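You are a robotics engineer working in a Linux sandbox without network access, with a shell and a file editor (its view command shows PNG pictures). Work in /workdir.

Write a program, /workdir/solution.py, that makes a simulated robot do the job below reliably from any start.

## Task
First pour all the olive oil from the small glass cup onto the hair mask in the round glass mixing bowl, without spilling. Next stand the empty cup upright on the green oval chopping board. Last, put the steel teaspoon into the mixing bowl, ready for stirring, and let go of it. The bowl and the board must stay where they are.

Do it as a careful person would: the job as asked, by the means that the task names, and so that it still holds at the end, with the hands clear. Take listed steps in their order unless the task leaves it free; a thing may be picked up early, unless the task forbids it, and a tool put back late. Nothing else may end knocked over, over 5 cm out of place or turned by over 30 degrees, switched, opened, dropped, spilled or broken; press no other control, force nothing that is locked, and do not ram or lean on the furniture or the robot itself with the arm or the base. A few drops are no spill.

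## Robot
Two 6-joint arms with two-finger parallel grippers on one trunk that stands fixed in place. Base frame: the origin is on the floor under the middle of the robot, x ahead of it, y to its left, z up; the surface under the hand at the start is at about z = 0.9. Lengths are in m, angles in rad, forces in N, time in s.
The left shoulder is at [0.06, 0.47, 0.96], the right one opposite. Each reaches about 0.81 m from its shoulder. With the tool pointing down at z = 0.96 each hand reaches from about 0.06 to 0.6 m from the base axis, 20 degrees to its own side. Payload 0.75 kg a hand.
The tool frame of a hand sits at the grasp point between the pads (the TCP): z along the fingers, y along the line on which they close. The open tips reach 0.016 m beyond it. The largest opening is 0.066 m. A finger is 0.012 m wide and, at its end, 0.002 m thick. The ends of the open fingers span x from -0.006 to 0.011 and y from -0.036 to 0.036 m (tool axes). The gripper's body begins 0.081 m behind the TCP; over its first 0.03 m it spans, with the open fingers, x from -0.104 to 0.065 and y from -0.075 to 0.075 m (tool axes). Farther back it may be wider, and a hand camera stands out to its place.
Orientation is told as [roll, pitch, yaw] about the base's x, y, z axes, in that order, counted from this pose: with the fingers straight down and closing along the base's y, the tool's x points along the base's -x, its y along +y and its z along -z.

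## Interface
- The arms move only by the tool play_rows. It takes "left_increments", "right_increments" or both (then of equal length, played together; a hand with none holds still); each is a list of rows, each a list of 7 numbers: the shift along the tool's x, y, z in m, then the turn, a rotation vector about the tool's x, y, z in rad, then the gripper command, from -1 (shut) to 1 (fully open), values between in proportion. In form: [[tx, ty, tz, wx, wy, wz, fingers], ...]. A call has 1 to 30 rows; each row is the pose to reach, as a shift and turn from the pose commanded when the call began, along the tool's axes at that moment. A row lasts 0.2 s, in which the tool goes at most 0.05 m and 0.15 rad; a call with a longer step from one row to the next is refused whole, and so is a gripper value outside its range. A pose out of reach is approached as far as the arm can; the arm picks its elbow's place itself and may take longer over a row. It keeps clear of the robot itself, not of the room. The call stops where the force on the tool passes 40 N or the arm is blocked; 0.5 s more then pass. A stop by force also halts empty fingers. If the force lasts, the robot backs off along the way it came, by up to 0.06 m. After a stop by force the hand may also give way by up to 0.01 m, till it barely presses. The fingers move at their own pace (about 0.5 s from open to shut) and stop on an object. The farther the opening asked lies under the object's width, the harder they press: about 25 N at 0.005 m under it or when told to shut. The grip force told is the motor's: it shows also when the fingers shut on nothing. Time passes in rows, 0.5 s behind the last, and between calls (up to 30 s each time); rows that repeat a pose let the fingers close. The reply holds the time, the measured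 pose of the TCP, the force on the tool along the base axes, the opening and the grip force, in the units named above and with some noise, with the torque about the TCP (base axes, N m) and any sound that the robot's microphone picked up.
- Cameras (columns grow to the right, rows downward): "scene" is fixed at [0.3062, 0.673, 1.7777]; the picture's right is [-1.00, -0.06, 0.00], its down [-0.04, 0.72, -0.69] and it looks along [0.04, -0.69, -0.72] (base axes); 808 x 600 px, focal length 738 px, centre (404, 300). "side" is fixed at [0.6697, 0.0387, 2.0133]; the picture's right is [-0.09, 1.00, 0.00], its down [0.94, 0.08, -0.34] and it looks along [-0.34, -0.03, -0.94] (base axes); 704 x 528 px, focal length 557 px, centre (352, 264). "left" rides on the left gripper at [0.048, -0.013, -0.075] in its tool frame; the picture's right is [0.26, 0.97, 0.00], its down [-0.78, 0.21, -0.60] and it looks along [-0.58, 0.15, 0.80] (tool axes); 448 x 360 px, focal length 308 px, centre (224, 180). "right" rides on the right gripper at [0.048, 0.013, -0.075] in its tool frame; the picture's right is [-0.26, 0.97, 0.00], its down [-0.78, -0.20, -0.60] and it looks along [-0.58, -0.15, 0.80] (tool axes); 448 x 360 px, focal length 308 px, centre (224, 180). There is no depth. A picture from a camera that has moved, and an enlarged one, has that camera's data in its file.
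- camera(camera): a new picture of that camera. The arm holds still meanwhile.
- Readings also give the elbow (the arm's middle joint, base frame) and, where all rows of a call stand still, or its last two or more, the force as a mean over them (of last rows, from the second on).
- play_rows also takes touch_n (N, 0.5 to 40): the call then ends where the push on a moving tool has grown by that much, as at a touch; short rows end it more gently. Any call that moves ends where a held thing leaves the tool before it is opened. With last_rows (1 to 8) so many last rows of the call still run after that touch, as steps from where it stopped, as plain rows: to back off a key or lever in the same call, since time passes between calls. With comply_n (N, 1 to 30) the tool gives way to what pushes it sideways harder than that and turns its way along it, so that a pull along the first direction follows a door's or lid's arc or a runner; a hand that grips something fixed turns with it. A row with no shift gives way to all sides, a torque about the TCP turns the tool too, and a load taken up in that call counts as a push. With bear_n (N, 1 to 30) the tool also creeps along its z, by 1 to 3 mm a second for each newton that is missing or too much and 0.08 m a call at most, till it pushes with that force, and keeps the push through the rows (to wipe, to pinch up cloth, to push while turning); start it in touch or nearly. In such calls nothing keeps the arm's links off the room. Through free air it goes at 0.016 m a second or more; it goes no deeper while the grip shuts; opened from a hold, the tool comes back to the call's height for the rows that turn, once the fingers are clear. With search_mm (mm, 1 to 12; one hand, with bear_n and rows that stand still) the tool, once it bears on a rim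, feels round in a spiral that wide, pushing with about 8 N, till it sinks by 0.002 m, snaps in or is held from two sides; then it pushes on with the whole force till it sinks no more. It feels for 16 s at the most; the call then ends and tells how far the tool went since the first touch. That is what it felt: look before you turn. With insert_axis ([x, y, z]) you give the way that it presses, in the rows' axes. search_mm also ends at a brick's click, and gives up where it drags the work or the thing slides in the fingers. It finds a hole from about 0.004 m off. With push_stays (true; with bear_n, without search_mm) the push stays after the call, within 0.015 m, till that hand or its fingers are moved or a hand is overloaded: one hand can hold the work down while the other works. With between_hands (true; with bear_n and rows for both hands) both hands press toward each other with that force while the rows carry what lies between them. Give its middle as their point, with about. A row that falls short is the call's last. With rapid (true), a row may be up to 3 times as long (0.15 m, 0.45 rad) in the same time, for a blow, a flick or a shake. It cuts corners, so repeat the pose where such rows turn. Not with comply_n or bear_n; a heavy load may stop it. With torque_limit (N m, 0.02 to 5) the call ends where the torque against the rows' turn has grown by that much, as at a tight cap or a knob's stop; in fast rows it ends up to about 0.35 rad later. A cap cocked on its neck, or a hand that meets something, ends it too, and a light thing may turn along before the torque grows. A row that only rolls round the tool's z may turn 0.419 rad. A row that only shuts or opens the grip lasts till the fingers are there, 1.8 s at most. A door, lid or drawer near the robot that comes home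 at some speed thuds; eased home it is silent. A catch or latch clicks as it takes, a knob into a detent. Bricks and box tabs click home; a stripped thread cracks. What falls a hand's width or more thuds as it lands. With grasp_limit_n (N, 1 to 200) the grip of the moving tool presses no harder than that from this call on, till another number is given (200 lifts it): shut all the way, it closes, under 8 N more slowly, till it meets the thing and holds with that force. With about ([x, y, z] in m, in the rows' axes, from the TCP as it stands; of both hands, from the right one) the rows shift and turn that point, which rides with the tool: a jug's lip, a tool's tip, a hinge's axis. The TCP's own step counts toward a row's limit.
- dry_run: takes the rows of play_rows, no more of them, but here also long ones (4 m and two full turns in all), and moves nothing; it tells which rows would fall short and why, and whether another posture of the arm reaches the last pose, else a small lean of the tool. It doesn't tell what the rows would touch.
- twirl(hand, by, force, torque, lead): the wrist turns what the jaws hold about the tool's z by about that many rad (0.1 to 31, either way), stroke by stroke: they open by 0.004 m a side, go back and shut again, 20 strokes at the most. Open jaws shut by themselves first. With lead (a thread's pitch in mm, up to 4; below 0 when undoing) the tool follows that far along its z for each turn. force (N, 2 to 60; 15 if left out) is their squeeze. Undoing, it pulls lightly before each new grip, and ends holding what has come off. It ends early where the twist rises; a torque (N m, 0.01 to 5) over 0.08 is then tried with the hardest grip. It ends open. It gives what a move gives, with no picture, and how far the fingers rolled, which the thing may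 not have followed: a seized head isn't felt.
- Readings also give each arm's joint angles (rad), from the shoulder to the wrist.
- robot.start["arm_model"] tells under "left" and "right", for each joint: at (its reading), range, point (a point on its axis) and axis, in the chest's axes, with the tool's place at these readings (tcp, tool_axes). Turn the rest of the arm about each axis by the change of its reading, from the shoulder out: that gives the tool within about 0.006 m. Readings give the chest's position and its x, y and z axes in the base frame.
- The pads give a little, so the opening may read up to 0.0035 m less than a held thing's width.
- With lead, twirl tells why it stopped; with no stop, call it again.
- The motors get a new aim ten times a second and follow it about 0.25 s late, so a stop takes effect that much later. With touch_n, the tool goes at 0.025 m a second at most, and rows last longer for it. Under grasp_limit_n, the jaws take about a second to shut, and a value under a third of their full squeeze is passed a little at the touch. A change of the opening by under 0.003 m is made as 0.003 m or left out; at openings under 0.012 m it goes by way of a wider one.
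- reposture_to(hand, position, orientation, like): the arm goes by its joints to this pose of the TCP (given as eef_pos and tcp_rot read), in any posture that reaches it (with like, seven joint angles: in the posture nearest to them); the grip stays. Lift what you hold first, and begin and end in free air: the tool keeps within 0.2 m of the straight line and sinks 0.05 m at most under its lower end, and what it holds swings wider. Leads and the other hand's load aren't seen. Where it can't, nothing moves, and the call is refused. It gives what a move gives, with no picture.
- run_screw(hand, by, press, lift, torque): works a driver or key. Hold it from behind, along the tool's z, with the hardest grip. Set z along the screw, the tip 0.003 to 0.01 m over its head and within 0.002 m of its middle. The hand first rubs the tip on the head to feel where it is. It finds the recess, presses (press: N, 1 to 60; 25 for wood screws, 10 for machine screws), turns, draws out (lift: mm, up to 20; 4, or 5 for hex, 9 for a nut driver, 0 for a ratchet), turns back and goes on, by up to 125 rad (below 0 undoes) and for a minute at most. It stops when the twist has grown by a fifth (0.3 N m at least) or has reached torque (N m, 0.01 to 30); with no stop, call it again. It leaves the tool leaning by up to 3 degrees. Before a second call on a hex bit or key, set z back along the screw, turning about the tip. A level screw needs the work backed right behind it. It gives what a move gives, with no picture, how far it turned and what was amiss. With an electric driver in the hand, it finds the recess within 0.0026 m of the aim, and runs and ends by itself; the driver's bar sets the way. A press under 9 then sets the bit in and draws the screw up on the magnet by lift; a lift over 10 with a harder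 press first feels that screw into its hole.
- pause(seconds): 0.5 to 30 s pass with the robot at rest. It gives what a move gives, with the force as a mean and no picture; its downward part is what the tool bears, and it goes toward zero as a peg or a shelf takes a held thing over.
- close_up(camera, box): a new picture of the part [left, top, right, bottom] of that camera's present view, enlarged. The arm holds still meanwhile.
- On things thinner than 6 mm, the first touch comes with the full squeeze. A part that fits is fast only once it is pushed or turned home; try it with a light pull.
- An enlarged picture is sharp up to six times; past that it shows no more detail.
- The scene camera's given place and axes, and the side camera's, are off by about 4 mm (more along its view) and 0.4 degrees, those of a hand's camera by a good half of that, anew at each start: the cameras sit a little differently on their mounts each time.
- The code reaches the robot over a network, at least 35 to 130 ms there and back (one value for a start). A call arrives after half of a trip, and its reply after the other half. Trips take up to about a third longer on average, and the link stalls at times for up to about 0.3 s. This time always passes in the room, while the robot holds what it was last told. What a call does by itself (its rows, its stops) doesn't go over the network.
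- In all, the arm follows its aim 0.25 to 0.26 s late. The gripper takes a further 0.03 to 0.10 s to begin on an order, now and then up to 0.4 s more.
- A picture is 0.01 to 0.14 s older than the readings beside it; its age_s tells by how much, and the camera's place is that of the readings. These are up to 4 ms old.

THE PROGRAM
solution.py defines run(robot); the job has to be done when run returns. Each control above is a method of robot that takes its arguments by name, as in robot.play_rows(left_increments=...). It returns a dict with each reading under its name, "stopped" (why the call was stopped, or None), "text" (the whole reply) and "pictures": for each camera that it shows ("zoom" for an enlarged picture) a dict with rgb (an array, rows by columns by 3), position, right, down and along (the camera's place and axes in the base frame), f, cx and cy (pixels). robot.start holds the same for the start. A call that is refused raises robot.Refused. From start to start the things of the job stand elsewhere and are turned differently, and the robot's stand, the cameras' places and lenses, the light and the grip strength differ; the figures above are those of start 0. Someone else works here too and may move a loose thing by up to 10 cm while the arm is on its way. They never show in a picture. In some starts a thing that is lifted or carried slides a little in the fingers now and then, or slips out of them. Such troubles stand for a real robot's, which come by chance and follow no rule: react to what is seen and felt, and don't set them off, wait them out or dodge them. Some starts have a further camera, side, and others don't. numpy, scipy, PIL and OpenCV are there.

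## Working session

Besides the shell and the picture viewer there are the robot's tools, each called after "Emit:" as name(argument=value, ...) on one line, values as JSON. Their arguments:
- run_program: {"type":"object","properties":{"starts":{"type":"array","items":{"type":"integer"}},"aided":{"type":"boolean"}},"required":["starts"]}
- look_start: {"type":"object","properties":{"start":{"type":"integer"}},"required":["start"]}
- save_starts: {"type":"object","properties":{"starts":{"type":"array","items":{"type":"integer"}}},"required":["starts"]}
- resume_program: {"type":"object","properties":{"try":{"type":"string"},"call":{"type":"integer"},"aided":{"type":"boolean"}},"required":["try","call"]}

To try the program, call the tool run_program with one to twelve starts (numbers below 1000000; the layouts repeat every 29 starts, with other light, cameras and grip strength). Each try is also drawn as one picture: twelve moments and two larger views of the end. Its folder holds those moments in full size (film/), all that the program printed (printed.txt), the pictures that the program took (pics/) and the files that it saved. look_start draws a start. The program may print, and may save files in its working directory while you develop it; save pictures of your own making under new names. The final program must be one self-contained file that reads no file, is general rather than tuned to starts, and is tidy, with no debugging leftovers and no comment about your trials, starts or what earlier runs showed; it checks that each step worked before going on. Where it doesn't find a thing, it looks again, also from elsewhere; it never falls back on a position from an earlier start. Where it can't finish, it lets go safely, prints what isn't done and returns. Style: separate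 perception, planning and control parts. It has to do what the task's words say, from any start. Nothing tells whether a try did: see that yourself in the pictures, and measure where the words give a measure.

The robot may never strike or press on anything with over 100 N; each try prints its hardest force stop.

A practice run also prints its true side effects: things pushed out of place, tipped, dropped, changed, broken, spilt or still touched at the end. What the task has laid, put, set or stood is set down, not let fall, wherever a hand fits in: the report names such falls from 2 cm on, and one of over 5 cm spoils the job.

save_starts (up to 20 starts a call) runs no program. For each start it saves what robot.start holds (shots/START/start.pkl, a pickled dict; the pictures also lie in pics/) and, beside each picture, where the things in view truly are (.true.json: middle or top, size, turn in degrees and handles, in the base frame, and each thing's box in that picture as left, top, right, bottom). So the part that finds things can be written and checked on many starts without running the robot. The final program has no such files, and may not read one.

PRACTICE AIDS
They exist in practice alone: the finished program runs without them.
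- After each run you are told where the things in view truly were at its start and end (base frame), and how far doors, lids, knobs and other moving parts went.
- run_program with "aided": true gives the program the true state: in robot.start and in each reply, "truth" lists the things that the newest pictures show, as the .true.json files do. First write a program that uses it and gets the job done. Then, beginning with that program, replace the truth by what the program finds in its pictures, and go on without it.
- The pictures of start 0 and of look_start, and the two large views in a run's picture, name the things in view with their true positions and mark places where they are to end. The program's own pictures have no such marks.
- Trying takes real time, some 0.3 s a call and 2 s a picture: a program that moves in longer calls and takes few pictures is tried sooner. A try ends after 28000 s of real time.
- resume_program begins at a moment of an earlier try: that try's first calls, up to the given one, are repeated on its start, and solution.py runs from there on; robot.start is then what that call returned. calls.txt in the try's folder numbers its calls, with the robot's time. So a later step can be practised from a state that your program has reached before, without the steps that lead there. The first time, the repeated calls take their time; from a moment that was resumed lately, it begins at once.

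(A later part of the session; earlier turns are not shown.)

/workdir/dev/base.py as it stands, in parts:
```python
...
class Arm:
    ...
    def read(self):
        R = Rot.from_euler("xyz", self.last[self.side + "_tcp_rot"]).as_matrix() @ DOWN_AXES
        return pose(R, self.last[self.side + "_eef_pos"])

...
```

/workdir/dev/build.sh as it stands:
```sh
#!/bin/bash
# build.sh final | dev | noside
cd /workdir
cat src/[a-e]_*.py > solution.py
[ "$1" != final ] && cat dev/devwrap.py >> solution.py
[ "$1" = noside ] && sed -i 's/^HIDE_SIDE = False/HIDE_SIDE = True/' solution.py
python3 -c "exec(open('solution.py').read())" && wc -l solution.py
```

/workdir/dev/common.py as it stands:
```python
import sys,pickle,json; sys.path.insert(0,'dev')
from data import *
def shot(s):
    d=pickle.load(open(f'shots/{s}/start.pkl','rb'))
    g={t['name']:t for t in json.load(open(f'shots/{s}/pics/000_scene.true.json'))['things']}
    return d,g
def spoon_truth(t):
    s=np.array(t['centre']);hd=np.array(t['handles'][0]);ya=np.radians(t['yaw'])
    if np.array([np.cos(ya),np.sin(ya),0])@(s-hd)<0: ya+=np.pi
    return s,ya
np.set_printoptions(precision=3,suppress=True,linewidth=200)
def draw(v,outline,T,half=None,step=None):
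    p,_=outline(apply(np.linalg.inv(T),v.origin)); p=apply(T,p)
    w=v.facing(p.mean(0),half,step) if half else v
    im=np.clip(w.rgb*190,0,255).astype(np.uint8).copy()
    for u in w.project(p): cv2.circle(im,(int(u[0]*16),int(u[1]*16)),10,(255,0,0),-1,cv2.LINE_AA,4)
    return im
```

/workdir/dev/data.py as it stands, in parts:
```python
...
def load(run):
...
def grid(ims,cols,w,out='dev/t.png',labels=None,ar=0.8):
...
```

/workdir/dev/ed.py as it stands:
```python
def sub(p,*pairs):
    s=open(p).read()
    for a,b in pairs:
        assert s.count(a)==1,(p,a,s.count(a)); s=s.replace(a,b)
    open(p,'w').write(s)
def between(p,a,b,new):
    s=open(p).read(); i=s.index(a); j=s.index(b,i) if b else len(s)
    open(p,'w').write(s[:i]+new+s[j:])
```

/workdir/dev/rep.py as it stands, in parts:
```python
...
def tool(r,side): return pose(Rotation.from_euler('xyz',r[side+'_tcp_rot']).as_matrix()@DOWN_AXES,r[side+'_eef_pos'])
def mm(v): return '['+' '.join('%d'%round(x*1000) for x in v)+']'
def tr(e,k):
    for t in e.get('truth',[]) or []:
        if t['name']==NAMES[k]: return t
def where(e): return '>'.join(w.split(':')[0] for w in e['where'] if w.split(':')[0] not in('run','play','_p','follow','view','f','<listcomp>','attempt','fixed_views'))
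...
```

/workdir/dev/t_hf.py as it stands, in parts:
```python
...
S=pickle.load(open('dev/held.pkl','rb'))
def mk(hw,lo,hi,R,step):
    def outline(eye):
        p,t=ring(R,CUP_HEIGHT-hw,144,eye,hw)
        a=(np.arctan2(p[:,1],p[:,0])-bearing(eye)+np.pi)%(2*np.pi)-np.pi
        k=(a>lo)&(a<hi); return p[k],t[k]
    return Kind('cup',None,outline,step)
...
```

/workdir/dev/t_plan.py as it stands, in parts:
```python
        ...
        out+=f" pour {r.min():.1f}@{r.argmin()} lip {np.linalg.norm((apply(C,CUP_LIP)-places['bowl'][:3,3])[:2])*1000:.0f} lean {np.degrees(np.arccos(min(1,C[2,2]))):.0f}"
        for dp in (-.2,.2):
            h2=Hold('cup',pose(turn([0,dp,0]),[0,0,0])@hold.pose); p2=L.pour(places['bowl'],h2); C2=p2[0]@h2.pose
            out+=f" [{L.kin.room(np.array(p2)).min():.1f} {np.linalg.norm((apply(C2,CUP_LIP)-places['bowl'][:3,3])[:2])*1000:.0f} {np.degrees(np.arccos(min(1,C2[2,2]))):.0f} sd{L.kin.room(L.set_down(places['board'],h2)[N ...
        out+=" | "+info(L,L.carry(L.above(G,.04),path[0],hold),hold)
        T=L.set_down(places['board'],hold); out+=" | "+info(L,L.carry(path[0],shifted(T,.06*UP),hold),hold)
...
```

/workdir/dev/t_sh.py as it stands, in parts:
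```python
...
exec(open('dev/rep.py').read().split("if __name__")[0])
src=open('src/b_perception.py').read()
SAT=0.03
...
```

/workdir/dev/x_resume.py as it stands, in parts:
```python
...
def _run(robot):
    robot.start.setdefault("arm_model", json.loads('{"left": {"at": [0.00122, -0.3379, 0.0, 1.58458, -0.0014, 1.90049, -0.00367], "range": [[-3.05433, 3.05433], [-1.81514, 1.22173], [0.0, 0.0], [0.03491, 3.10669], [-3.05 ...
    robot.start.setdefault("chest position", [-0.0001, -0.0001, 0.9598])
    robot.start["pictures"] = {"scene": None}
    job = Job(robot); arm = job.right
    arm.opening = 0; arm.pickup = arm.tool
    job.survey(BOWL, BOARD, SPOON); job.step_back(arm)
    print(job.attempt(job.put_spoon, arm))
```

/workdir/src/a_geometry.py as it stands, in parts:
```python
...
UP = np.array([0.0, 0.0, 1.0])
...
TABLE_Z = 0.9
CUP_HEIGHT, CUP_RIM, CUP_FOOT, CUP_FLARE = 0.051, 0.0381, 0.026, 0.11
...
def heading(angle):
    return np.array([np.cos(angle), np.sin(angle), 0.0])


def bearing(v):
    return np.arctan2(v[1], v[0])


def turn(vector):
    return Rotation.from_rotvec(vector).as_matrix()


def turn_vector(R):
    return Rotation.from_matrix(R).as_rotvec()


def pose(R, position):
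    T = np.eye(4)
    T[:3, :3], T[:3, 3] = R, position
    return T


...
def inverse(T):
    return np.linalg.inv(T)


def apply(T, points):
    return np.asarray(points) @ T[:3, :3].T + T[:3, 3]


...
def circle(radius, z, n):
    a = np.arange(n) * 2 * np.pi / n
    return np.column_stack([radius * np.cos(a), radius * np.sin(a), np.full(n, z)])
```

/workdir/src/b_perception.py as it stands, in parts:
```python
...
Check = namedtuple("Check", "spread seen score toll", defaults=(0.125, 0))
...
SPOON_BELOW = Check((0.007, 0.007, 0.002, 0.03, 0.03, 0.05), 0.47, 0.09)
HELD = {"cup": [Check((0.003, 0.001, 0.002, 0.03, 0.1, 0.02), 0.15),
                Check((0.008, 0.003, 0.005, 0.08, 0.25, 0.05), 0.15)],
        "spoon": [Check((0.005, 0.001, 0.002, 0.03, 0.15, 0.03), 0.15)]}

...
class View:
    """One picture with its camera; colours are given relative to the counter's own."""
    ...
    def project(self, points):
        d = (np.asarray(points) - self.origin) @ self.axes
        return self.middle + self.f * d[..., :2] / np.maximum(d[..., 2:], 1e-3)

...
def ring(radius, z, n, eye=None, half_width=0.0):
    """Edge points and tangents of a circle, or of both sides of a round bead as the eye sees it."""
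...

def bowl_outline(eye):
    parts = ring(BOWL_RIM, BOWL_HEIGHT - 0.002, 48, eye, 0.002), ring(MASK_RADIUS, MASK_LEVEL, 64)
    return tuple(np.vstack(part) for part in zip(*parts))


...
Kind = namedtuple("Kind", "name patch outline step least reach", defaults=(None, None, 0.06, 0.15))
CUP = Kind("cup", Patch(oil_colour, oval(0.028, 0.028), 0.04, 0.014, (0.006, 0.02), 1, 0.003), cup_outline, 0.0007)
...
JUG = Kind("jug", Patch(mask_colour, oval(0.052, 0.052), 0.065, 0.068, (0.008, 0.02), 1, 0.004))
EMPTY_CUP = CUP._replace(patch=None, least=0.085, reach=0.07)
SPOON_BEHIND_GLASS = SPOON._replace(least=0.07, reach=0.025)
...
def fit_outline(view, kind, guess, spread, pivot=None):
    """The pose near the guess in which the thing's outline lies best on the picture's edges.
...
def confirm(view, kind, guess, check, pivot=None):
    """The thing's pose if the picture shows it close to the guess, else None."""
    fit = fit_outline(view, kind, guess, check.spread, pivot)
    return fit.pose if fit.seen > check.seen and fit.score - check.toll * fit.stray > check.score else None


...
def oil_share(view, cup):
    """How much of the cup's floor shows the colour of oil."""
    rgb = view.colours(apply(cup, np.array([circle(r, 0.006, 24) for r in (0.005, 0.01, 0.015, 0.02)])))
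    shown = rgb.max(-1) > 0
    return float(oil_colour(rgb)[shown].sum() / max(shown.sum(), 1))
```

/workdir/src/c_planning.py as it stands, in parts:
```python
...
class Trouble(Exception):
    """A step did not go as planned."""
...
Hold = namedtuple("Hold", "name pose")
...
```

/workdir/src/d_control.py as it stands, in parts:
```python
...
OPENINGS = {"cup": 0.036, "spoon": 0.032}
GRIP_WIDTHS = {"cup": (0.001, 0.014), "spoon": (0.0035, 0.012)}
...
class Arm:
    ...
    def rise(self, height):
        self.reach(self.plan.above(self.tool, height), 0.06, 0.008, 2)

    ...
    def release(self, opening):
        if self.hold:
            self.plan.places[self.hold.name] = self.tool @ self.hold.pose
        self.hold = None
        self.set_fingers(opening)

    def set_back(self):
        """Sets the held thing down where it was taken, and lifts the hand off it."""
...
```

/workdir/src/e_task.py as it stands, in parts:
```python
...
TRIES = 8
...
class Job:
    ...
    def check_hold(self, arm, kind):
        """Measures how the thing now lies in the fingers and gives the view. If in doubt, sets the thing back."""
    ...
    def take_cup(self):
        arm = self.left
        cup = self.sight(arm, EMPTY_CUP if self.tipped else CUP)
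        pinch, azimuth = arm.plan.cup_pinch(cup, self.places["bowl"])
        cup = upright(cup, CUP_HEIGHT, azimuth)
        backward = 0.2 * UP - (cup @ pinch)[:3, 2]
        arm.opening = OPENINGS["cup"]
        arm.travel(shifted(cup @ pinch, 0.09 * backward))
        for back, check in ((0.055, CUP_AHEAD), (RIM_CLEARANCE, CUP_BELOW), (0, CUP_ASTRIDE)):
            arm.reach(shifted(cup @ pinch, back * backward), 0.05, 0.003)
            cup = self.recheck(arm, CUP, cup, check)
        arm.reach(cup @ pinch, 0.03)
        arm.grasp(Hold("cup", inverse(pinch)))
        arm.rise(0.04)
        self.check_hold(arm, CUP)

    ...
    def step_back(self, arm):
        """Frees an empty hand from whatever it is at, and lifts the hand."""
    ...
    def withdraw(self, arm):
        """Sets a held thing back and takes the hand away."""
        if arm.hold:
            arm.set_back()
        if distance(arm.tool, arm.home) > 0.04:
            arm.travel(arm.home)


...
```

View /workdir/dev/t.png

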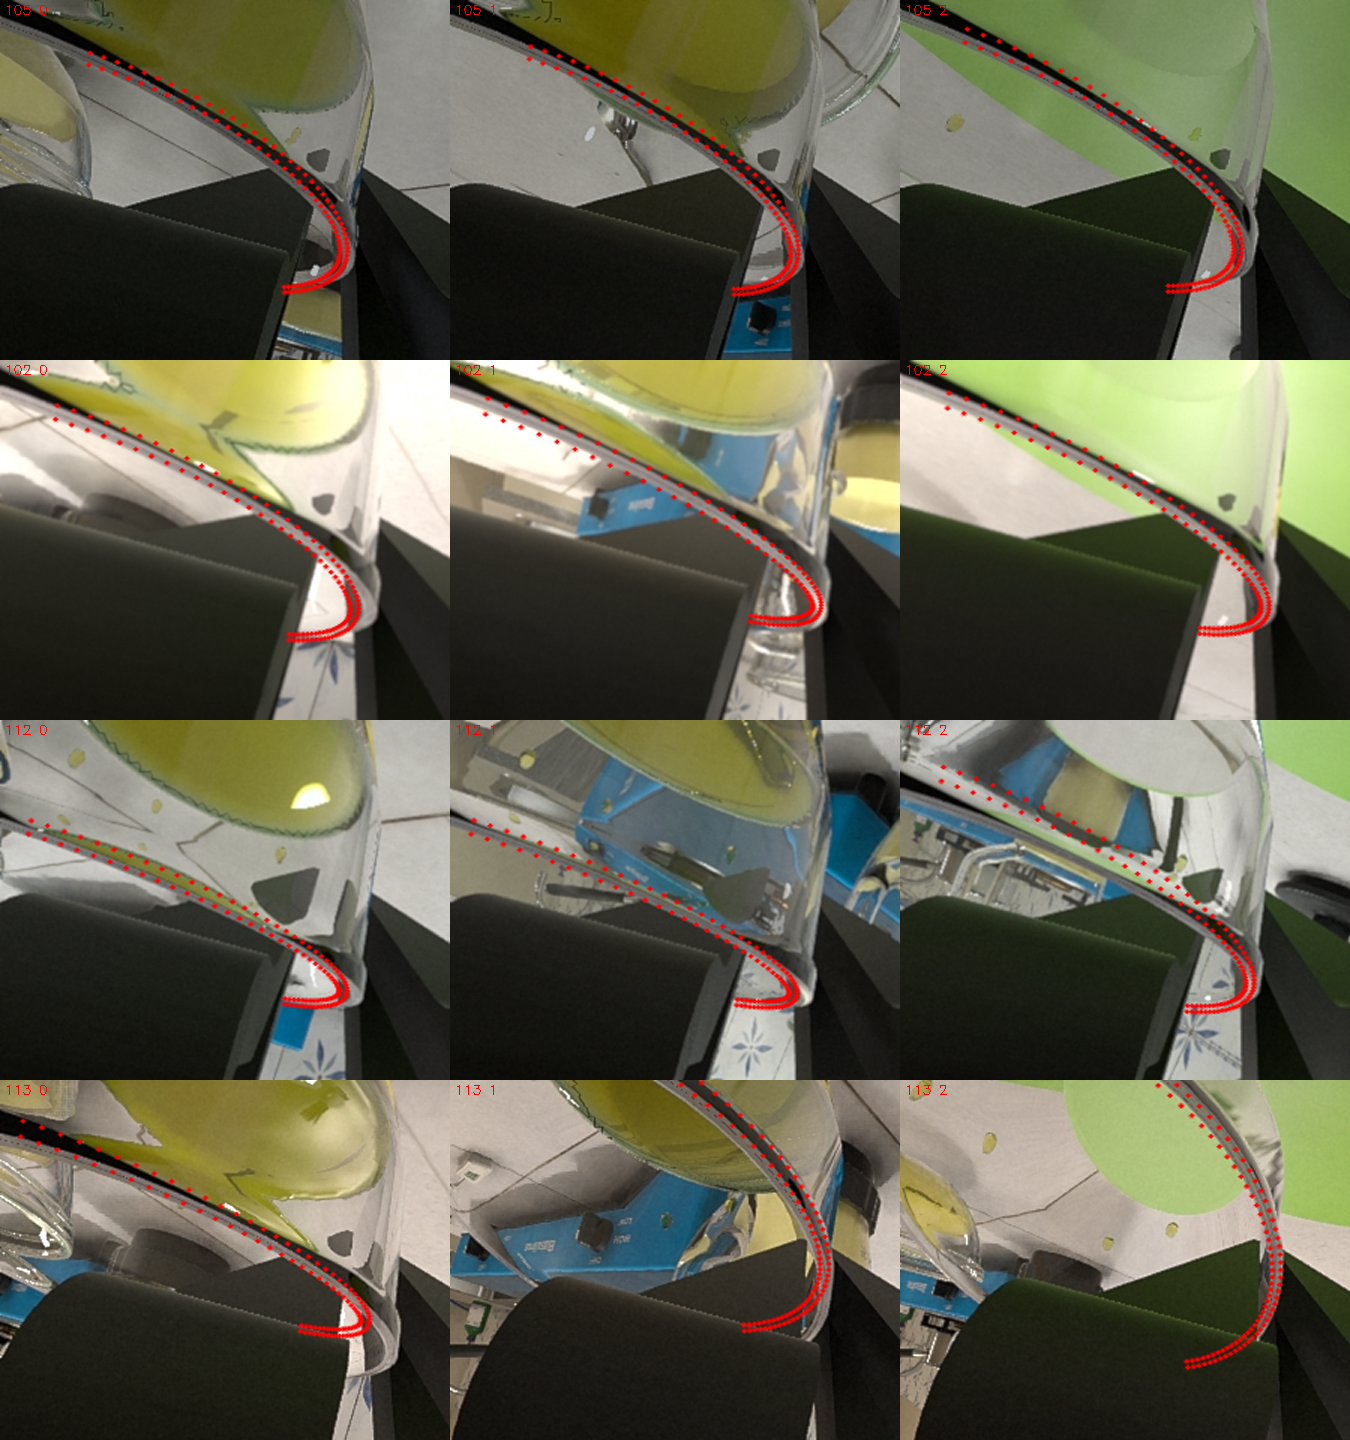

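```bash
cd /workdir; time python3 dev/t_hf.py '
k=(.0007,-2.0,.4,.039,.0005)
R0=ev(P,k,(.003,.002,.003,.01,.01,.01)); R1=ev(P,k,(.005,.002,.004,.02,.3,.02))
for s,a,b in zip(S,R0,R1): print(s["run"]," | ".join("%d: %.0f r%.0f %.2f -> %.0f r%.0f %.2f"%(o["true"],o["tilt"],o["r"][1],o["f"][1],p["tilt"],p["r"][1],p["f"][1]) for o,p in zip(a,b)))
' | cut -c1-170
```

```text
(0.0007, -2.0, 0.4, 0.039, 0.0005) (0.003, 0.002, 0.003, 0.01, 0.01, 0.01) tilt err rms 4.1 max 26 score min 0.11 med 0.25 dr med [0.2 0.3 0.2] p90 [0.6 1.  0.6]
(0.0007, -2.0, 0.4, 0.039, 0.0005) (0.005, 0.002, 0.004, 0.02, 0.3, 0.02) tilt err rms 4.5 max 14 score min 0.19 med 0.26 dr med [0.5 1.1 0.7] p90 [1.6 6.  1.6]
021_start54 3: 4 r-1 0.22 -> 9 r-7 0.26 | 4: 2 r-1 0.28 -> 3 r-6 0.30 | 5: 8 r0 0.22 -> 8 r-13 0.29
021_start61 0: 3 r-1 0.32 -> 4 r-2 0.33 | 2: 3 r-1 0.27 -> 3 r-1 0.28 | 2: 2 r-1 0.25 -> 5 r-3 0.26
021_start62 4: 4 r-1 0.24 -> 5 r-3 0.25 | 2: 2 r-1 0.25 -> 3 r-3 0.27 | 3: 2 r-2 0.28 -> 5 r-5 0.29
021_start65 6: 3 r-1 0.27 -> 10 r-7 0.24 | 3: 6 r1 0.22 -> 1 r-6 0.26 | 7: 8 r-1 0.23 -> 1 r-10 0.27
021_start71 1: 2 r-1 0.29 -> 5 r-4 0.30 | 2: 0 r-1 0.31 -> 4 r-5 0.33 | 6: 4 r-1 0.31 -> 2 r-5 0.32
021_start72 1: 5 r1 0.29 -> 4 r3 0.29 | 6: 3 r0 0.26 -> 2 r2 0.28 | 2: 3 r1 0.26 -> 2 r1 0.26
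022_start102 6: 3 r-0 0.25 -> 12 r-10 0.26
022_start103 1: 1 r-1 0.23 -> 3 r-3 0.23 | 1: 1 r-1 0.25 -> 1 r-2 0.26 | 2: 3 r0 0.28 -> 4 r-3 0.24
022_start104 2: 1 r-0 0.23 -> 10 r11 0.22 | 4: 4 r-0 0.24 -> 4 r7 0.23 | 8: 6 r-0 0.25 -> 7 r1 0.27
022_start105 5: 2 r0 0.25 -> 15 r-13 0.26 | 9: 10 r-1 0.25 -> 4 r-14 0.27 | 9: 11 r-0 0.21 -> 1 r-11 0.31
022_start106 6: 3 r-0 0.24 -> 12 r-10 0.28 | 1: 2 r-1 0.30 -> 9 r-11 0.32 | 4: 8 r-0 0.22 -> 7 r-16 0.31
022_start107 0: 2 r-1 0.25 -> 3 r-1 0.25 | 1: 2 r0 0.24 -> 5 r-3 0.22 | 2: 4 r-0 0.27 -> 5 r-2 0.26
022_start108 2: 4 r-0 0.23 -> 7 r-4 0.24 | 4: 1 r-0 0.24 -> 3 r-5 0.27 | 4: 2 r-1 0.29 -> 4 r-6 0.30
024_start101 4: 6 r-1 0.24 -> 9 r-4 0.26 | 3: 2 r0 0.31 -> 0 r-2 0.30 | 3: 3 r-0 0.26 -> 3 r-5 0.30
024_start102 2: 4 r-1 0.23 -> 7 r-5 0.23 | 10: 11 r-0 0.26 -> 10 r0 0.26 | 8: 6 r-1 0.27 -> 1 r-7 0.25
024_start103 2: 1 r-0 0.26 -> 2 r-1 0.26 | 3: 4 r-0 0.23 -> 1 r-5 0.26 | 3: 2 r-1 0.30 -> 3 r-4 0.30
024_start106 4: 3 r-1 0.27 -> 6 r-4 0.29 | 4: 3 r-1 0.30 -> 1 r-5 0.30 | 3: 3 r0 0.22 -> 10 r-13 0.28
028_start110 3: 4 r-1 0.23 -> 9 r-6 0.25 | 5: 4 r-0 0.21 -> 9 r-12 0.21 | 9: 8 r-1 0.26 -> 4 r-4 0.28
028_start111 2: 5 r-0 0.29 -> 5 r-0 0.29 | 5: 1 r0 0.30 -> 2 r-2 0.30 | 4: 2 r-1 0.25 -> 9 r-8 0.28
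028_start112 0: 4 r-0 0.27 -> 4 r-1 0.27 | 13: 17 r-0 0.23 -> 17 r-1 0.24 | 18: 16 r-0 0.18 -> 32 r-16 0.19
028_start113 5: 4 r0 0.20 -> 5 r-5 0.23 | 21: 2 r0 0.11 -> 22 r-21 0.20 | 31: 5 r-0 0.17 -> 41 r-37 0.24
028_start114 1: 4 r0 0.24 -> 2 r1 0.29 | 6: 8 r1 0.24 -> 7 r2 0.27 | 1: 1 r2 0.32 -> 1 r3 0.32
028_start115 1: 2 r-0 0.23 -> 3 r-2 0.24 | 3: 3 r0 0.25 -> 3 r1 0.25 | 1: 1 r-0 0.27 -> 4 r-3 0.26
028_start116 1: 3 r0 0.29 -> 3 r-1 0.28 | 5: 6 r1 0.27 -> 6 r1 0.27 | 1: 2 r0 0.29 -> 15 r18 0.25
028_start117 3: 6 r1 0.24 -> 5 r1 0.24 | 1: 4 r1 0.22 -> 3 r2 0.23 | 4: 3 r0 0.25 -> 7 r-3 0.26
028_start118 2: 3 r0 0.27 -> 4 r-0 0.28 | 2: 2 r0 0.24 -> 3 r-1 0.25 | 3: 2 r1 0.23 -> 6 r6 0.27
028_start119 4: 2 r1 0.21 -> 10 r12 0.25 | 3: 3 r1 0.20 -> 2 r4 0.23 | 4: 2 r1 0.24 -> 10 r12 0.29
real	0m22.010s
user	0m39.029s
sys	0m1.458s
```

```bash
cd /workdir; cat > dev/t_hg.py <<'E'
import sys
exec(open('dev/t_hf.py').read().split("if __name__=='__main__':\n    P=Pool")[0])
def job(a):
    i,k,sp0,sp1=a; s=S[i]; kind=mk(*k); out=[]
    if s['run']=='028_start113': return out
    for x in s['shots']:
        v=View(x['pic'])
        for deg in (0,-12,12,-22,22,-35,35):
            G=x['tool']@pose(turn([0,np.radians(deg),0]),[0,0,0])@s['hold']
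            f=fit_outline(v,kind,G,sp0,x['tool']); g=fit_outline(v,kind,G,sp1,x['tool']) if sp1 and abs(deg)!=12 else None
            e=lambda f: np.degrees(turn_vector((inverse(x['tool'])@f.pose@inverse(s['hold']))[:3,:3])[1])
            out.append((deg,f.score,f.stray,f.seen,e(g) if g else 0,g.score if g else 0,g.seen if g else 0))
    return out
def ev2(P,*a):
    R=np.array([o for r in P.map(job,[(i,*a) for i in range(len(S))]) for o in r]); print(a)
    for deg in (0,-12,12,-22,22,-35,35):
        r=R[R[:,0]==deg]; q=lambda c:np.percentile(c,[0,10,50,90,100]).round(2)
        print(deg,'H0',q(r[:,1]),'toll10',q(r[:,1]-10*r[:,2]),'| H1 err',q(abs(r[:,4])).round(),'sc',q(r[:,5])[[0,2]],'seen',r[:,6].min().round(2))
if __name__=='__main__':
    P=Pool(2); exec(sys.argv[1])
E
time python3 dev/t_hg.py '
k=(.0007,-2.0,.4,.039,.0005)
ev2(P,k,(.002,.0015,.002,.01,.01,.01),(.003,.0015,.003,.015,.3,.015))
' | cut -c1-200
```

```text
((0.0007, -2.0, 0.4, 0.039, 0.0005), (0.002, 0.0015, 0.002, 0.01, 0.01, 0.01), (0.003, 0.0015, 0.003, 0.015, 0.3, 0.015))
0 H0 [0.18 0.22 0.25 0.3  0.33] toll10 [0.13 0.18 0.22 0.26 0.29] | H1 err [ 0.  1.  3. 10. 14.] sc [0.19 0.26] seen 0.65
-12 H0 [0.11 0.13 0.19 0.28 0.32] toll10 [0.07 0.1  0.13 0.23 0.28] | H1 err [0. 0. 0. 0. 0.] sc [0. 0.] seen 0.0
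12 H0 [0.12 0.19 0.25 0.35 0.51] toll10 [0.08 0.12 0.18 0.3  0.45] | H1 err [0. 0. 0. 0. 0.] sc [0. 0.] seen 0.0
-22 H0 [0.08 0.1  0.13 0.22 0.28] toll10 [0.04 0.06 0.09 0.15 0.24] | H1 err [ 0.  1.  4.  8. 14.] sc [0.18 0.26] seen 0.59
22 H0 [0.1  0.2  0.27 0.31 0.41] toll10 [0.05 0.14 0.23 0.29 0.35] | H1 err [ 0.  3. 13. 36. 43.] sc [0.17 0.25] seen 0.5
-35 H0 [0.05 0.08 0.12 0.15 0.25] toll10 [0.02 0.04 0.08 0.1  0.16] | H1 err [ 0.  1.  3.  9. 13.] sc [0.19 0.26] seen 0.55
35 H0 [0.14 0.21 0.27 0.37 0.47] toll10 [0.12 0.17 0.24 0.32 0.4 ] | H1 err [ 1.  5. 24. 44. 62.] sc [0.21 0.28] seen 0.39
real	1m49.294s
user	3m15.651s
sys	0m5.058s
```

```bash
cd /workdir; python3 - <<'E'
exec(open('dev/rep.py').read().split("if __name__")[0])
import glob
for d in sorted(glob.glob('runs/01[2-8]*/log.pkl')+glob.glob('runs/02[1-48]*/log.pkl')):
    L=pickle.load(open(d,'rb'))
    g=[i for i,e in enumerate(L) if where(e).endswith(('take_cup>grasp>set_fingers','take_cup>grip','take_cup>set_fingers')) and e['left_grip_width']<.014]
    if not g: continue
    i=g[0]; e=L[i]; T=tool(e,'left'); ws=[]
    for x in L[i:]:
        if x.get('side')=='left':
            if x['left_grip_width']>.02: break
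            w=round(x['left_grip_width']*1e3,1)
            if not ws or abs(w-ws[-1][0])>.45: ws.append((w,where(x).split('>')[-1] if where(x).split('>')[-1]!='reach' else where(x).split('>')[-2]))
    t=tr(e,'cup'); az=bearing(T[:3,2]); rel=turn(-az*UP)@(np.array(t['centre'])-T[:3,3]) if t else [0]
    print(d[5:-8],'F%.0f'%e['left_gripper_force'],'pitch %.0f'%np.degrees(np.arccos(-T[2,2])),mm(rel),' '.join(f'{w}({n[:5]})' for w,n in ws))
E
```

```text
021_start54 F21 pitch 47 [5 -37 -25] 5.1(set_f) 4.5(tip_c) 3.9(touch)
021_start61 F33 pitch 46 [4 -33 -22] 4.6(set_f)
021_start62 F33 pitch 47 [1 -38 -21] 6.8(set_f) 5.7(rise)
021_start65 F29 pitch 47 [1 -34 -14] 6.9(set_f) 6.4(tip_c)
021_start71 F26 pitch 40 [6 -37 -22] 3.8(set_f)
021_start72 F33 pitch 48 [0 -38 -24] 5.7(set_f) 4.9(tip_c)
022_start101 F22 pitch 45 [17 -41 -11] 0.0(set_f)
022_start102 F33 pitch 47 [2 -39 -21] 6.6(set_f) 6.0(rise)
022_start103 F23 pitch 44 [1 -32 -15] 6.7(set_f)
022_start104 F22 pitch 34 [7 -37 -16] 5.3(set_f)
022_start105 F33 pitch 47 [3 -37 -23] 6.1(set_f) 5.3(rise)
022_start106 F33 pitch 48 [9 -37 -21] 4.9(set_f) 4.0(tip_c)
022_start107 F33 pitch 46 [1 -35 -18] 6.7(set_f) 5.9(tip_c)
022_start108 F28 pitch 35 [1 -34 -16] 5.5(set_f) 4.9(tip_c)
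024_start101 F28 pitch 48 [-1 -37 -19] 6.9(set_f) 5.9(carry)
024_start102 F33 pitch 47 [2 -40 -22] 6.3(set_f) 5.7(touch)
024_start103 F24 pitch 44 [1 -33 -15] 6.4(set_f) 5.8(touch)
024_start106 F33 pitch 47 [5 -35 -17] 5.7(set_f) 4.0(carry)
028_start110 F33 pitch 36 [2 -30 -12] 5.3(set_f)
028_start111 F32 pitch 42 [2 -40 -20] 6.5(set_f) 5.8(tip_c) 5.0(carry)
028_start112 F33 pitch 48 [-2 -33 -19] 8.2(set_f) 6.6(tip_c)
028_start113 F33 pitch 45 [0 -34 -13] 7.6(set_f) 6.4(rise) 3.6(carry) 3.1(tip_c) 2.3(carry)
028_start114 F32 pitch 47 [0 -33 -17] 6.5(set_f)
028_start115 F23 pitch 46 [-3 -28 -13] 7.5(set_f) 6.9(tip_c)
028_start116 F20 pitch 47 [1 -35 -18] 6.7(set_f) 6.1(carry)
028_start117 F33 pitch 51 [3 -39 -23] 6.5(set_f) 6.0(tip_c)
028_start118 F24 pitch 41 [-1 -26 -11] 6.5(set_f)
028_start119 F33 pitch 47 [1 -33 -17] 6.1(set_f)
```

```bash
cd /workdir; python3 - <<'E'
exec(open('dev/ed.py').read())
sub('src/b_perception.py',
('''HELD = {"cup": [Check((0.003, 0.001, 0.002, 0.03, 0.1, 0.02), 0.15),
                Check((0.008, 0.003, 0.005, 0.08, 0.25, 0.05), 0.15)],
''','''# A held cup is taken to lie as it was gripped; only if that does not fit is it taken to have swung round.
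HELD = {"cup": [Check((0.003, 0.002, 0.003, 0.01, 0.01, 0.01), 0.5, 0.175),
                Check((0.005, 0.002, 0.004, 0.02, 0.3, 0.02), 0.25, 0.15)],
'''),
('''def bowl_outline(eye):''','''def near_rim_outline(eye):
    """The part of a held cup's rim that the inner finger does not hide."""
    points, tangents = ring(CUP_RIM + 0.001, CUP_HEIGHT - 0.0007, 144, eye, 0.0007)
    shown = points @ heading(bearing(eye) - 0.8) > CUP_RIM * np.cos(1.2)
    return points[shown], tangents[shown]


def bowl_outline(eye):'''),
('''EMPTY_CUP = CUP''','''HELD_CUP = Kind("cup", None, near_rim_outline, 0.0005)
EMPTY_CUP = CUP'''))
s=open('src/e_task.py').read().replace('self.check_hold(arm, CUP)','self.check_hold(arm, HELD_CUP)'); open('src/e_task.py','w').write(s)
E
cat > dev/t_hc.py <<'E'
exec(open('dev/rep.py').read().split("if __name__")[0])
for s in pickle.load(open('dev/held.pkl','rb')):
    H=s['hold']; o=s['run']
    for x in s['shots']:
        v=View(x['pic'])
        for k,c in enumerate(HELD['cup']):
            f=fit_outline(v,HELD_CUP,x['tool']@H,c.spread,x['tool'])
            if f.seen>c.seen and f.score>c.score: H=inverse(x['tool'])@f.pose; break
        else: k='X'
        D=H@inverse(s['hold']); o+=f" | {k} {f.score:.2f} {f.seen:.1f} {x['tilt']}/{np.degrees(np.arccos(min(1,(x['tool']@H)[2,2]))):.0f} {mm(D[:3,3])}"
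    print(o,'oil %.2f'%oil_share(v,x['tool']@H))
E
python3 dev/t_hc.py; sed 's/for dp in (-.2,.2):/for dp in (-.6,-.35,.35,.6):/; s/            h2=Hold/          try:\n            h2=Hold/; s/^        out+=" | "+info(L,L.carry(L.above/          except Trouble as e: out+=" [%s]"%str(e)[-8:]\n        print(out); continue\n&/' dev/t_plan.py > dev/t_plan2.py; python3 dev/t_plan2.py | cut -c1-140
```

```text
021_start54 | 0 0.22 0.8 3/4 [2 -1 1] | 0 0.31 0.7 4/1 [0 0 0] | 0 0.26 0.7 5/4 [3 -2 0] oil 0.00
021_start61 | 0 0.33 0.7 0/3 [-1 -3 1] | 0 0.28 0.8 2/3 [-2 -4 1] | 0 0.26 0.7 2/2 [0 -2 -1] oil 0.00
021_start62 | 0 0.25 0.8 4/4 [0 -3 2] | 0 0.26 0.8 2/2 [0 -2 1] | 0 0.27 0.8 3/2 [0 -2 0] oil 0.00
021_start65 | 0 0.28 0.8 6/3 [0 0 -3] | 0 0.22 0.8 3/4 [-1 0 -3] | 0 0.26 0.8 7/7 [-1 0 -3] oil 0.00
021_start71 | 0 0.28 0.8 1/2 [0 -4 1] | 0 0.31 0.7 2/0 [0 -4 0] | 0 0.32 0.7 6/4 [1 -4 1] oil 0.00
021_start72 | 0 0.30 0.7 1/5 [-3 -2 2] | 0 0.27 0.8 6/3 [-3 -2 3] | 0 0.25 0.8 2/3 [-2 -2 4] oil 0.00
022_start102 | 0 0.25 0.7 6/2 [-4 0 4] oil 0.11
022_start103 | 0 0.24 0.8 1/1 [1 2 -4] | 0 0.25 0.8 1/1 [1 2 -4] | 0 0.28 0.8 2/3 [-1 0 -1] oil 0.00
022_start104 | 0 0.22 0.7 2/1 [-1 2 -3] | 0 0.25 0.7 4/4 [-1 2 -2] | 0 0.27 0.7 8/6 [-2 4 2] oil 0.00
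022_start105 | 0 0.25 0.8 5/2 [3 -4 6] | 0 0.26 0.8 9/10 [2 -5 4] | 0 0.24 0.8 9/11 [2 -4 8] oil 0.00
022_start106 | 0 0.24 0.7 6/3 [4 -3 7] | 0 0.29 0.7 1/2 [4 -2 6] | 0 0.24 0.7 4/7 [3 -3 11] oil 0.01
022_start107 | 0 0.26 0.7 0/2 [-1 1 0] | 0 0.26 0.8 1/2 [-3 1 3] | 0 0.27 0.8 2/4 [-2 0 1] oil 0.00
022_start108 | 0 0.24 0.9 2/3 [-2 0 -3] | 0 0.24 0.8 4/1 [-2 -1 -5] | 0 0.29 0.8 4/2 [0 -2 -5] oil 0.00
024_start101 | 0 0.23 0.9 4/6 [0 3 2] | 0 0.30 0.8 3/1 [-3 5 5] | 0 0.23 0.8 3/2 [-1 3 7] oil 0.01
024_start102 | 0 0.24 0.8 2/4 [4 1 -4] | 0 0.25 0.8 10/11 [4 0 -3] | 0 0.27 0.8 8/6 [5 0 -3] oil 0.00
024_start103 | 0 0.25 0.7 2/1 [1 1 -3] | 0 0.26 0.7 3/4 [0 1 -3] | 0 0.31 0.8 3/1 [1 0 -1] oil 0.00
024_start106 | 0 0.27 0.7 4/3 [2 1 -3] | 0 0.30 0.7 4/3 [1 0 -3] | 0 0.20 0.7 3/2 [5 -2 2] oil 0.00
028_start110 | 0 0.24 0.8 3/4 [-1 -1 -4] | 0 0.21 0.7 5/4 [-2 1 -2] | 0 0.27 0.8 9/7 [-1 -1 -4] oil 0.00
028_start111 | 0 0.29 0.7 2/4 [-5 4 3] | 0 0.30 0.8 5/1 [-6 4 5] | 0 0.20 0.8 4/1 [0 2 6] oil 0.00
028_start112 | 0 0.28 0.9 0/4 [-3 -1 0] | 0 0.24 1.0 13/17 [-3 -1 0] | 1 0.18 0.9 18/33 [-7 -1 3] oil 0.17
028_start113 | 0 0.18 0.8 5/4 [3 0 3] | 1 0.21 0.4 21/10 [10 0 6] | 1 0.23 0.4 31/16 [9 0 10] oil 0.00
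028_start114 | 0 0.23 0.9 1/4 [-4 -1 2] | 0 0.24 0.9 6/9 [-7 1 7] | 0 0.31 0.8 1/1 [-8 1 11] oil 0.00
028_start115 | 0 0.24 0.9 1/1 [-5 4 4] | 0 0.24 0.9 3/3 [-5 4 4] | 0 0.27 0.8 1/1 [-4 3 5] oil 0.00
028_start116 | 0 0.30 0.7 1/3 [-3 4 2] | 0 0.26 0.9 5/7 [-5 5 7] | 0 0.28 0.7 1/2 [-7 6 9] oil 0.00
028_start117 | 0 0.23 0.9 3/6 [-2 -1 4] | 0 0.23 1.0 1/4 [-4 1 6] | 0 0.25 0.8 4/2 [-4 2 8] oil 0.00
028_start118 | 0 0.28 0.8 2/3 [-7 1 1] | 0 0.25 0.9 2/3 [-8 3 4] | 0 0.20 0.9 3/1 [-8 3 5] oil 0.00
028_start119 | 0 0.21 0.9 4/2 [-3 -2 2] | 0 0.21 0.9 3/3 [-6 -1 6] | 0 0.22 0.8 4/1 [-7 -1 8] oil 0.00
0 pour 0.8@3 lip 13 lean 0 [ to pour] [0.5 31 17 sd2.4] [0.7 22 0 sd1.7] [1.0 8 0 sd2.4]
1 pour 0.8@3 lip 13 lean 0 [ to pour] [0.5 31 17 sd2.3] [0.7 22 0 sd1.8] [1.0 8 0 sd2.5]
2 pour 1.1@0 lip 8 lean 0 [0.1 31 17 sd3.3] [0.7 8 17 sd2.6] [0.9 8 0 sd1.6] [0.8 8 0 sd2.2]
3 pour 0.8@3 lip 13 lean 0 [ to pour] [0.5 31 17 sd2.3] [0.7 22 0 sd1.8] [1.0 8 0 sd2.5]
4 pour 1.2@0 lip 8 lean 0 [0.1 31 17 sd3.0] [0.8 8 17 sd2.3] [0.8 8 0 sd1.8] [1.0 8 0 sd2.5]
5 pour 0.8@0 lip 13 lean 6 [ to pour] [0.0 31 17 sd2.3] [0.5 8 0 sd1.8] [0.9 8 0 sd2.5]
6 pour 1.2@0 lip 8 lean 0 [0.1 31 17 sd3.0] [0.8 8 17 sd2.3] [0.8 8 0 sd1.8] [1.0 8 0 sd2.5]
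7 pour 1.2@0 lip 8 lean 0 [0.1 31 17 sd3.0] [0.8 8 17 sd2.3] [0.8 8 0 sd1.8] [1.0 8 0 sd2.5]
8 pour 0.8@0 lip 22 lean 6 [ to pour] [ to pour] [0.6 8 0 sd1.7] [0.8 13 0 sd2.3]
9 pour 1.0@3 lip 13 lean 0 [ to pour] [0.6 31 17 sd2.5] [0.8 22 0 sd1.7] [1.0 8 0 sd2.3]
10 pour 0.9@0 lip 31 lean 6 [ to pour] [ to pour] [0.7 8 0 sd1.7] [0.8 22 0 sd2.4]
11 pour 1.1@0 lip 8 lean 0 [0.0 31 17 sd3.3] [0.9 13 17 sd2.6] [0.9 8 0 sd1.6] [0.8 8 0 sd2.2]
12 pour 1.0@11 lip 8 lean 0 [0.6 31 17 sd2.2] [0.9 13 6 sd2.5] [0.7 8 0 sd1.7] [1.1 8 0 sd2.3]
13 pour 1.1@0 lip 8 lean 0 [0.1 31 17 sd3.3] [0.9 13 17 sd2.6] [0.9 8 0 sd1.6] [0.8 8 0 sd2.2]
14 pour 1.1@0 lip 8 lean 0 [0.1 31 17 sd2.6] [0.7 8 17 sd2.4] [0.8 8 0 sd1.7] [1.0 8 0 sd2.3]
15 pour 0.8@0 lip 31 lean 6 [ to pour] [ to pour] [0.7 8 0 sd1.7] [0.8 22 0 sd2.4]
16 pour 1.2@0 lip 8 lean 0 [0.1 31 17 sd3.0] [0.8 8 17 sd2.3] [0.8 8 0 sd1.8] [1.0 8 0 sd2.5]
17 pour 1.0@0 lip 8 lean 0 [0.4 31 17 sd3.3] [0.7 13 6 sd2.6] [0.8 8 0 sd1.6] [0.9 8 0 sd2.2]
18 pour 0.8@3 lip 13 lean 0 [ to pour] [0.5 31 17 sd2.4] [0.6 22 0 sd1.7] [1.0 8 0 sd2.4]
19 pour 1.3@0 lip 8 lean 0 [0.2 31 17 sd3.0] [0.9 8 17 sd2.3] [0.8 8 0 sd1.8] [1.0 8 0 sd2.5]
20 pour 1.2@0 lip 8 lean 0 [0.1 31 17 sd3.0] [0.8 8 17 sd2.3] [0.8 8 0 sd1.8] [1.0 8 0 sd2.5]
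21 pour 1.3@0 lip 8 lean 0 [0.3 31 17 sd2.9] [0.9 13 11 sd2.9] [0.9 8 0 sd1.5] [0.7 8 0 sd1.9]
22 pour 1.3@0 lip 8 lean 0 [0.3 31 17 sd3.0] [0.8 22 6 sd2.3] [0.8 8 0 sd1.8] [1.1 8 0 sd2.5]
23 pour 1.6@0 lip 8 lean 0 [0.7 22 17 sd2.4] [1.0 8 6 sd3.0] [0.8 8 0 sd1.5] [0.7 8 0 sd1.9]
24 pour 1.1@0 lip 8 lean 0 [0.1 31 17 sd3.3] [0.7 8 17 sd2.5] [0.9 8 0 sd1.7] [0.8 8 0 sd2.2]
25 pour 0.8@3 lip 13 lean 0 [ to pour] [0.5 31 17 sd2.5] [0.6 22 0 sd1.7] [1.0 8 0 sd2.3]
26 pour 0.8@3 lip 13 lean 0 [ to pour] [0.5 31 17 sd2.3] [0.7 22 0 sd1.8] [1.0 8 0 sd2.5]
27 pour 1.0@0 lip 13 lean 6 [ to pour] [0.1 31 17 sd2.3] [0.5 8 0 sd1.8] [0.9 8 0 sd2.5]
28 pour 1.2@0 lip 8 lean 0 [0.1 31 17 sd3.0] [0.8 8 17 sd2.3] [0.8 8 0 sd1.8] [1.0 8 0 sd2.5]
```

```bash
cd /workdir; cat > dev/t_oil.py <<'E'
exec(open('dev/rep.py').read().split("if __name__")[0])
ims=[];lab=[]
for s in pickle.load(open('dev/held.pkl','rb')):
    o=[oil_share(View(x['pic']),x['tool']@s['hold']) for x in s['shots']]
    print(s['run'][4:],np.round(o,2),end='; ')
    for k,x in enumerate(s['shots'][:2]):
        if o[k]<.3:
            v=View(x['pic']); im=x['pic']['rgb'].copy()
            for u in v.project(apply(x['tool']@s['hold'],np.vstack([circle(r,.006,24) for r in (.005,.01,.015,.02)]))): cv2.circle(im,(int(u[0]),int(u[1])),1,(255,0,0),-1)
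            ims.append(im[:200,:300]); lab.append(s['run'][-3:]+' %.2f'%o[k])
grid(ims[:12],4,330,labels=lab[:12])
E
python3 dev/t_oil.py
```

```text
start54 [0.84 0.82 0.  ]; start61 [0.83 0.82 0.  ]; start62 [0.8  0.83 0.  ]; start65 [0.81 0.91 0.  ]; start71 [0.53 0.88 0.  ]; start72 [0.91 0.9  0.  ]; start102 [0.08]; start103 [0.94 0.88 0.  ]; start104 [0.66 0.84 0.  ]; start105 [0.94 0.98 0.  ]; start106 [0.81 0.86 0.01]; start107 [0.88 0.86 0.  ]; start108 [0.77 0.83 0.  ]; start101 [0.85 0.87 0.  ]; start102 [0.13 0.19 0.  ]; start103 [0.94 0.89 0.  ]; start106 [0.87 0.9  0.  ]; start110 [0.8  0.83 0.  ]; start111 [0.86 0.86 0.  ]; start112 [0.91 0.08 0.  ]; start113 [0.55 0.67 0.  ]; start114 [0.34 0.81 0.  ]; start115 [0.56 0.86 0.  ]; start116 [0.82 0.85 0.  ]; start117 [0.34 0.91 0.  ]; start118 [0.55 0.87 0.01]; start119 [0.56 0.87 0.  ]; 
```

View /workdir/dev/t.png

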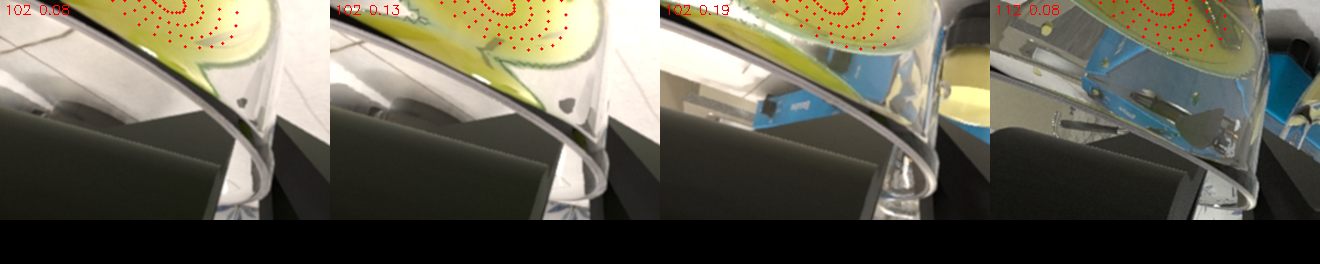

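```bash
cd /workdir; python3 - <<'E'
exec(open('dev/ed.py').read())
between('src/b_perception.py','# A held cup is taken','\n\ndef ramp','''CUP_AS_GRIPPED = Check((0.003, 0.002, 0.003, 0.01, 0.01, 0.01), 0.25, 0.16)
HELD = {"cup": Check((0.005, 0.002, 0.004, 0.02, 0.3, 0.02), 0.25, 0.14),
        "spoon": Check((0.005, 0.001, 0.002, 0.03, 0.15, 0.03), 0.15)}
''')
between('src/e_task.py','    def check_hold(','    # ---- The cup','''    def check_hold(self, arm, kind):
        """Measures how the thing now lies in the fingers and gives the view. If in doubt, sets the thing back."""
        view, guess = arm.view(), arm.tool @ arm.hold.pose
        if kind is HELD_CUP and confirm(view, kind, guess, CUP_AS_GRIPPED, arm.tool) is not None:
            return view
        place = confirm(view, kind, guess, HELD[kind.name], arm.tool)
        if place is None or arm.width < GRIP_WIDTHS[kind.name][0]:
            arm.set_back()
            raise Trouble(f"the {kind.name} does not lie in the fingers as it should")
        arm.hold = Hold(kind.name, inverse(arm.tool) @ place)
        return view

''')
between('src/e_task.py','    def step_back(','    def withdraw(','''    def step_back(self, arm, grip_anew):
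        """Frees an empty hand from whatever it is at, and lifts the hand. To grip anew, sets its load back first."""
        try:
            if not arm.hold and arm.opening < OPENINGS["spoon"]:
                arm.release(OPENINGS["spoon"])
            if arm.tool[2, 3] < TABLE_Z + 0.15:
                arm.rise(0.03 if arm.hold else 0.08)
            if arm.hold and grip_anew:
                arm.set_back()
        except Trouble:
            pass

    def attempt(self, step, arm):
        """Does the step, beginning anew after a mishap. Gives None, or the reason why it stays undone."""
        reason = None
        for _ in range(TRIES):
            try:
                return step()
            except Missing as missing:
                return str(missing)
            except Trouble as trouble:
                self.step_back(arm, grip_anew=str(trouble) == reason)
                reason = str(trouble)
        return reason

''')
E
sed -i 's/job.step_back(arm)/job.step_back(arm, False)/' dev/x_resume.py dev/x_drop.py; sed -n 1,25p src/b_perception.py; dev/build.sh dev
```

```text
# ======================================================================================
# Perception: colours propose where a thing is, its outline confirms and measures it.
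# ======================================================================================

WORK_LOW, WORK_HIGH = (0.15, -0.7), (0.85, 0.65)
# How far off a first guess may be, in x, y, z and about x, y, z.
FIXED_SPREAD = (0.005, 0.005, 0.002, 0.005, 0.005, 0.05)
HAND_SPREAD = (0.01, 0.01, 0.01, 0.04, 0.04, 0.06)

# A close look counts if this share of the outline is in view, and the fit has this score
# after a toll for each metre that it strays from the guess.
Check = namedtuple("Check", "spread seen score toll", defaults=(0.125, 0))
CUP_AHEAD = Check((0.01, 0.01, 0.01, 0.02, 0.02, 0.001), 0.35)
CUP_BELOW = Check((0.005, 0.005, 0.004, 0.02, 0.02, 0.001), 0.4, 0.13, 5)
CUP_ASTRIDE = Check(CUP_BELOW.spread, 0.35)
SPOON_AHEAD = Check((0.012, 0.012, 0.002, 0.03, 0.03, 0.06), 0.55, 0.09)
SPOON_BELOW = Check((0.007, 0.007, 0.002, 0.03, 0.03, 0.05), 0.47, 0.09)
CUP_AS_GRIPPED = Check((0.003, 0.002, 0.003, 0.01, 0.01, 0.01), 0.25, 0.16)
HELD = {"cup": Check((0.005, 0.002, 0.004, 0.02, 0.3, 0.02), 0.25, 0.14),
        "spoon": Check((0.005, 0.001, 0.002, 0.03, 0.15, 0.03), 0.15)}


def ramp(x, low, high):
    return np.clip((x - low) / (high - low), 0, 1)

1236 solution.py
```

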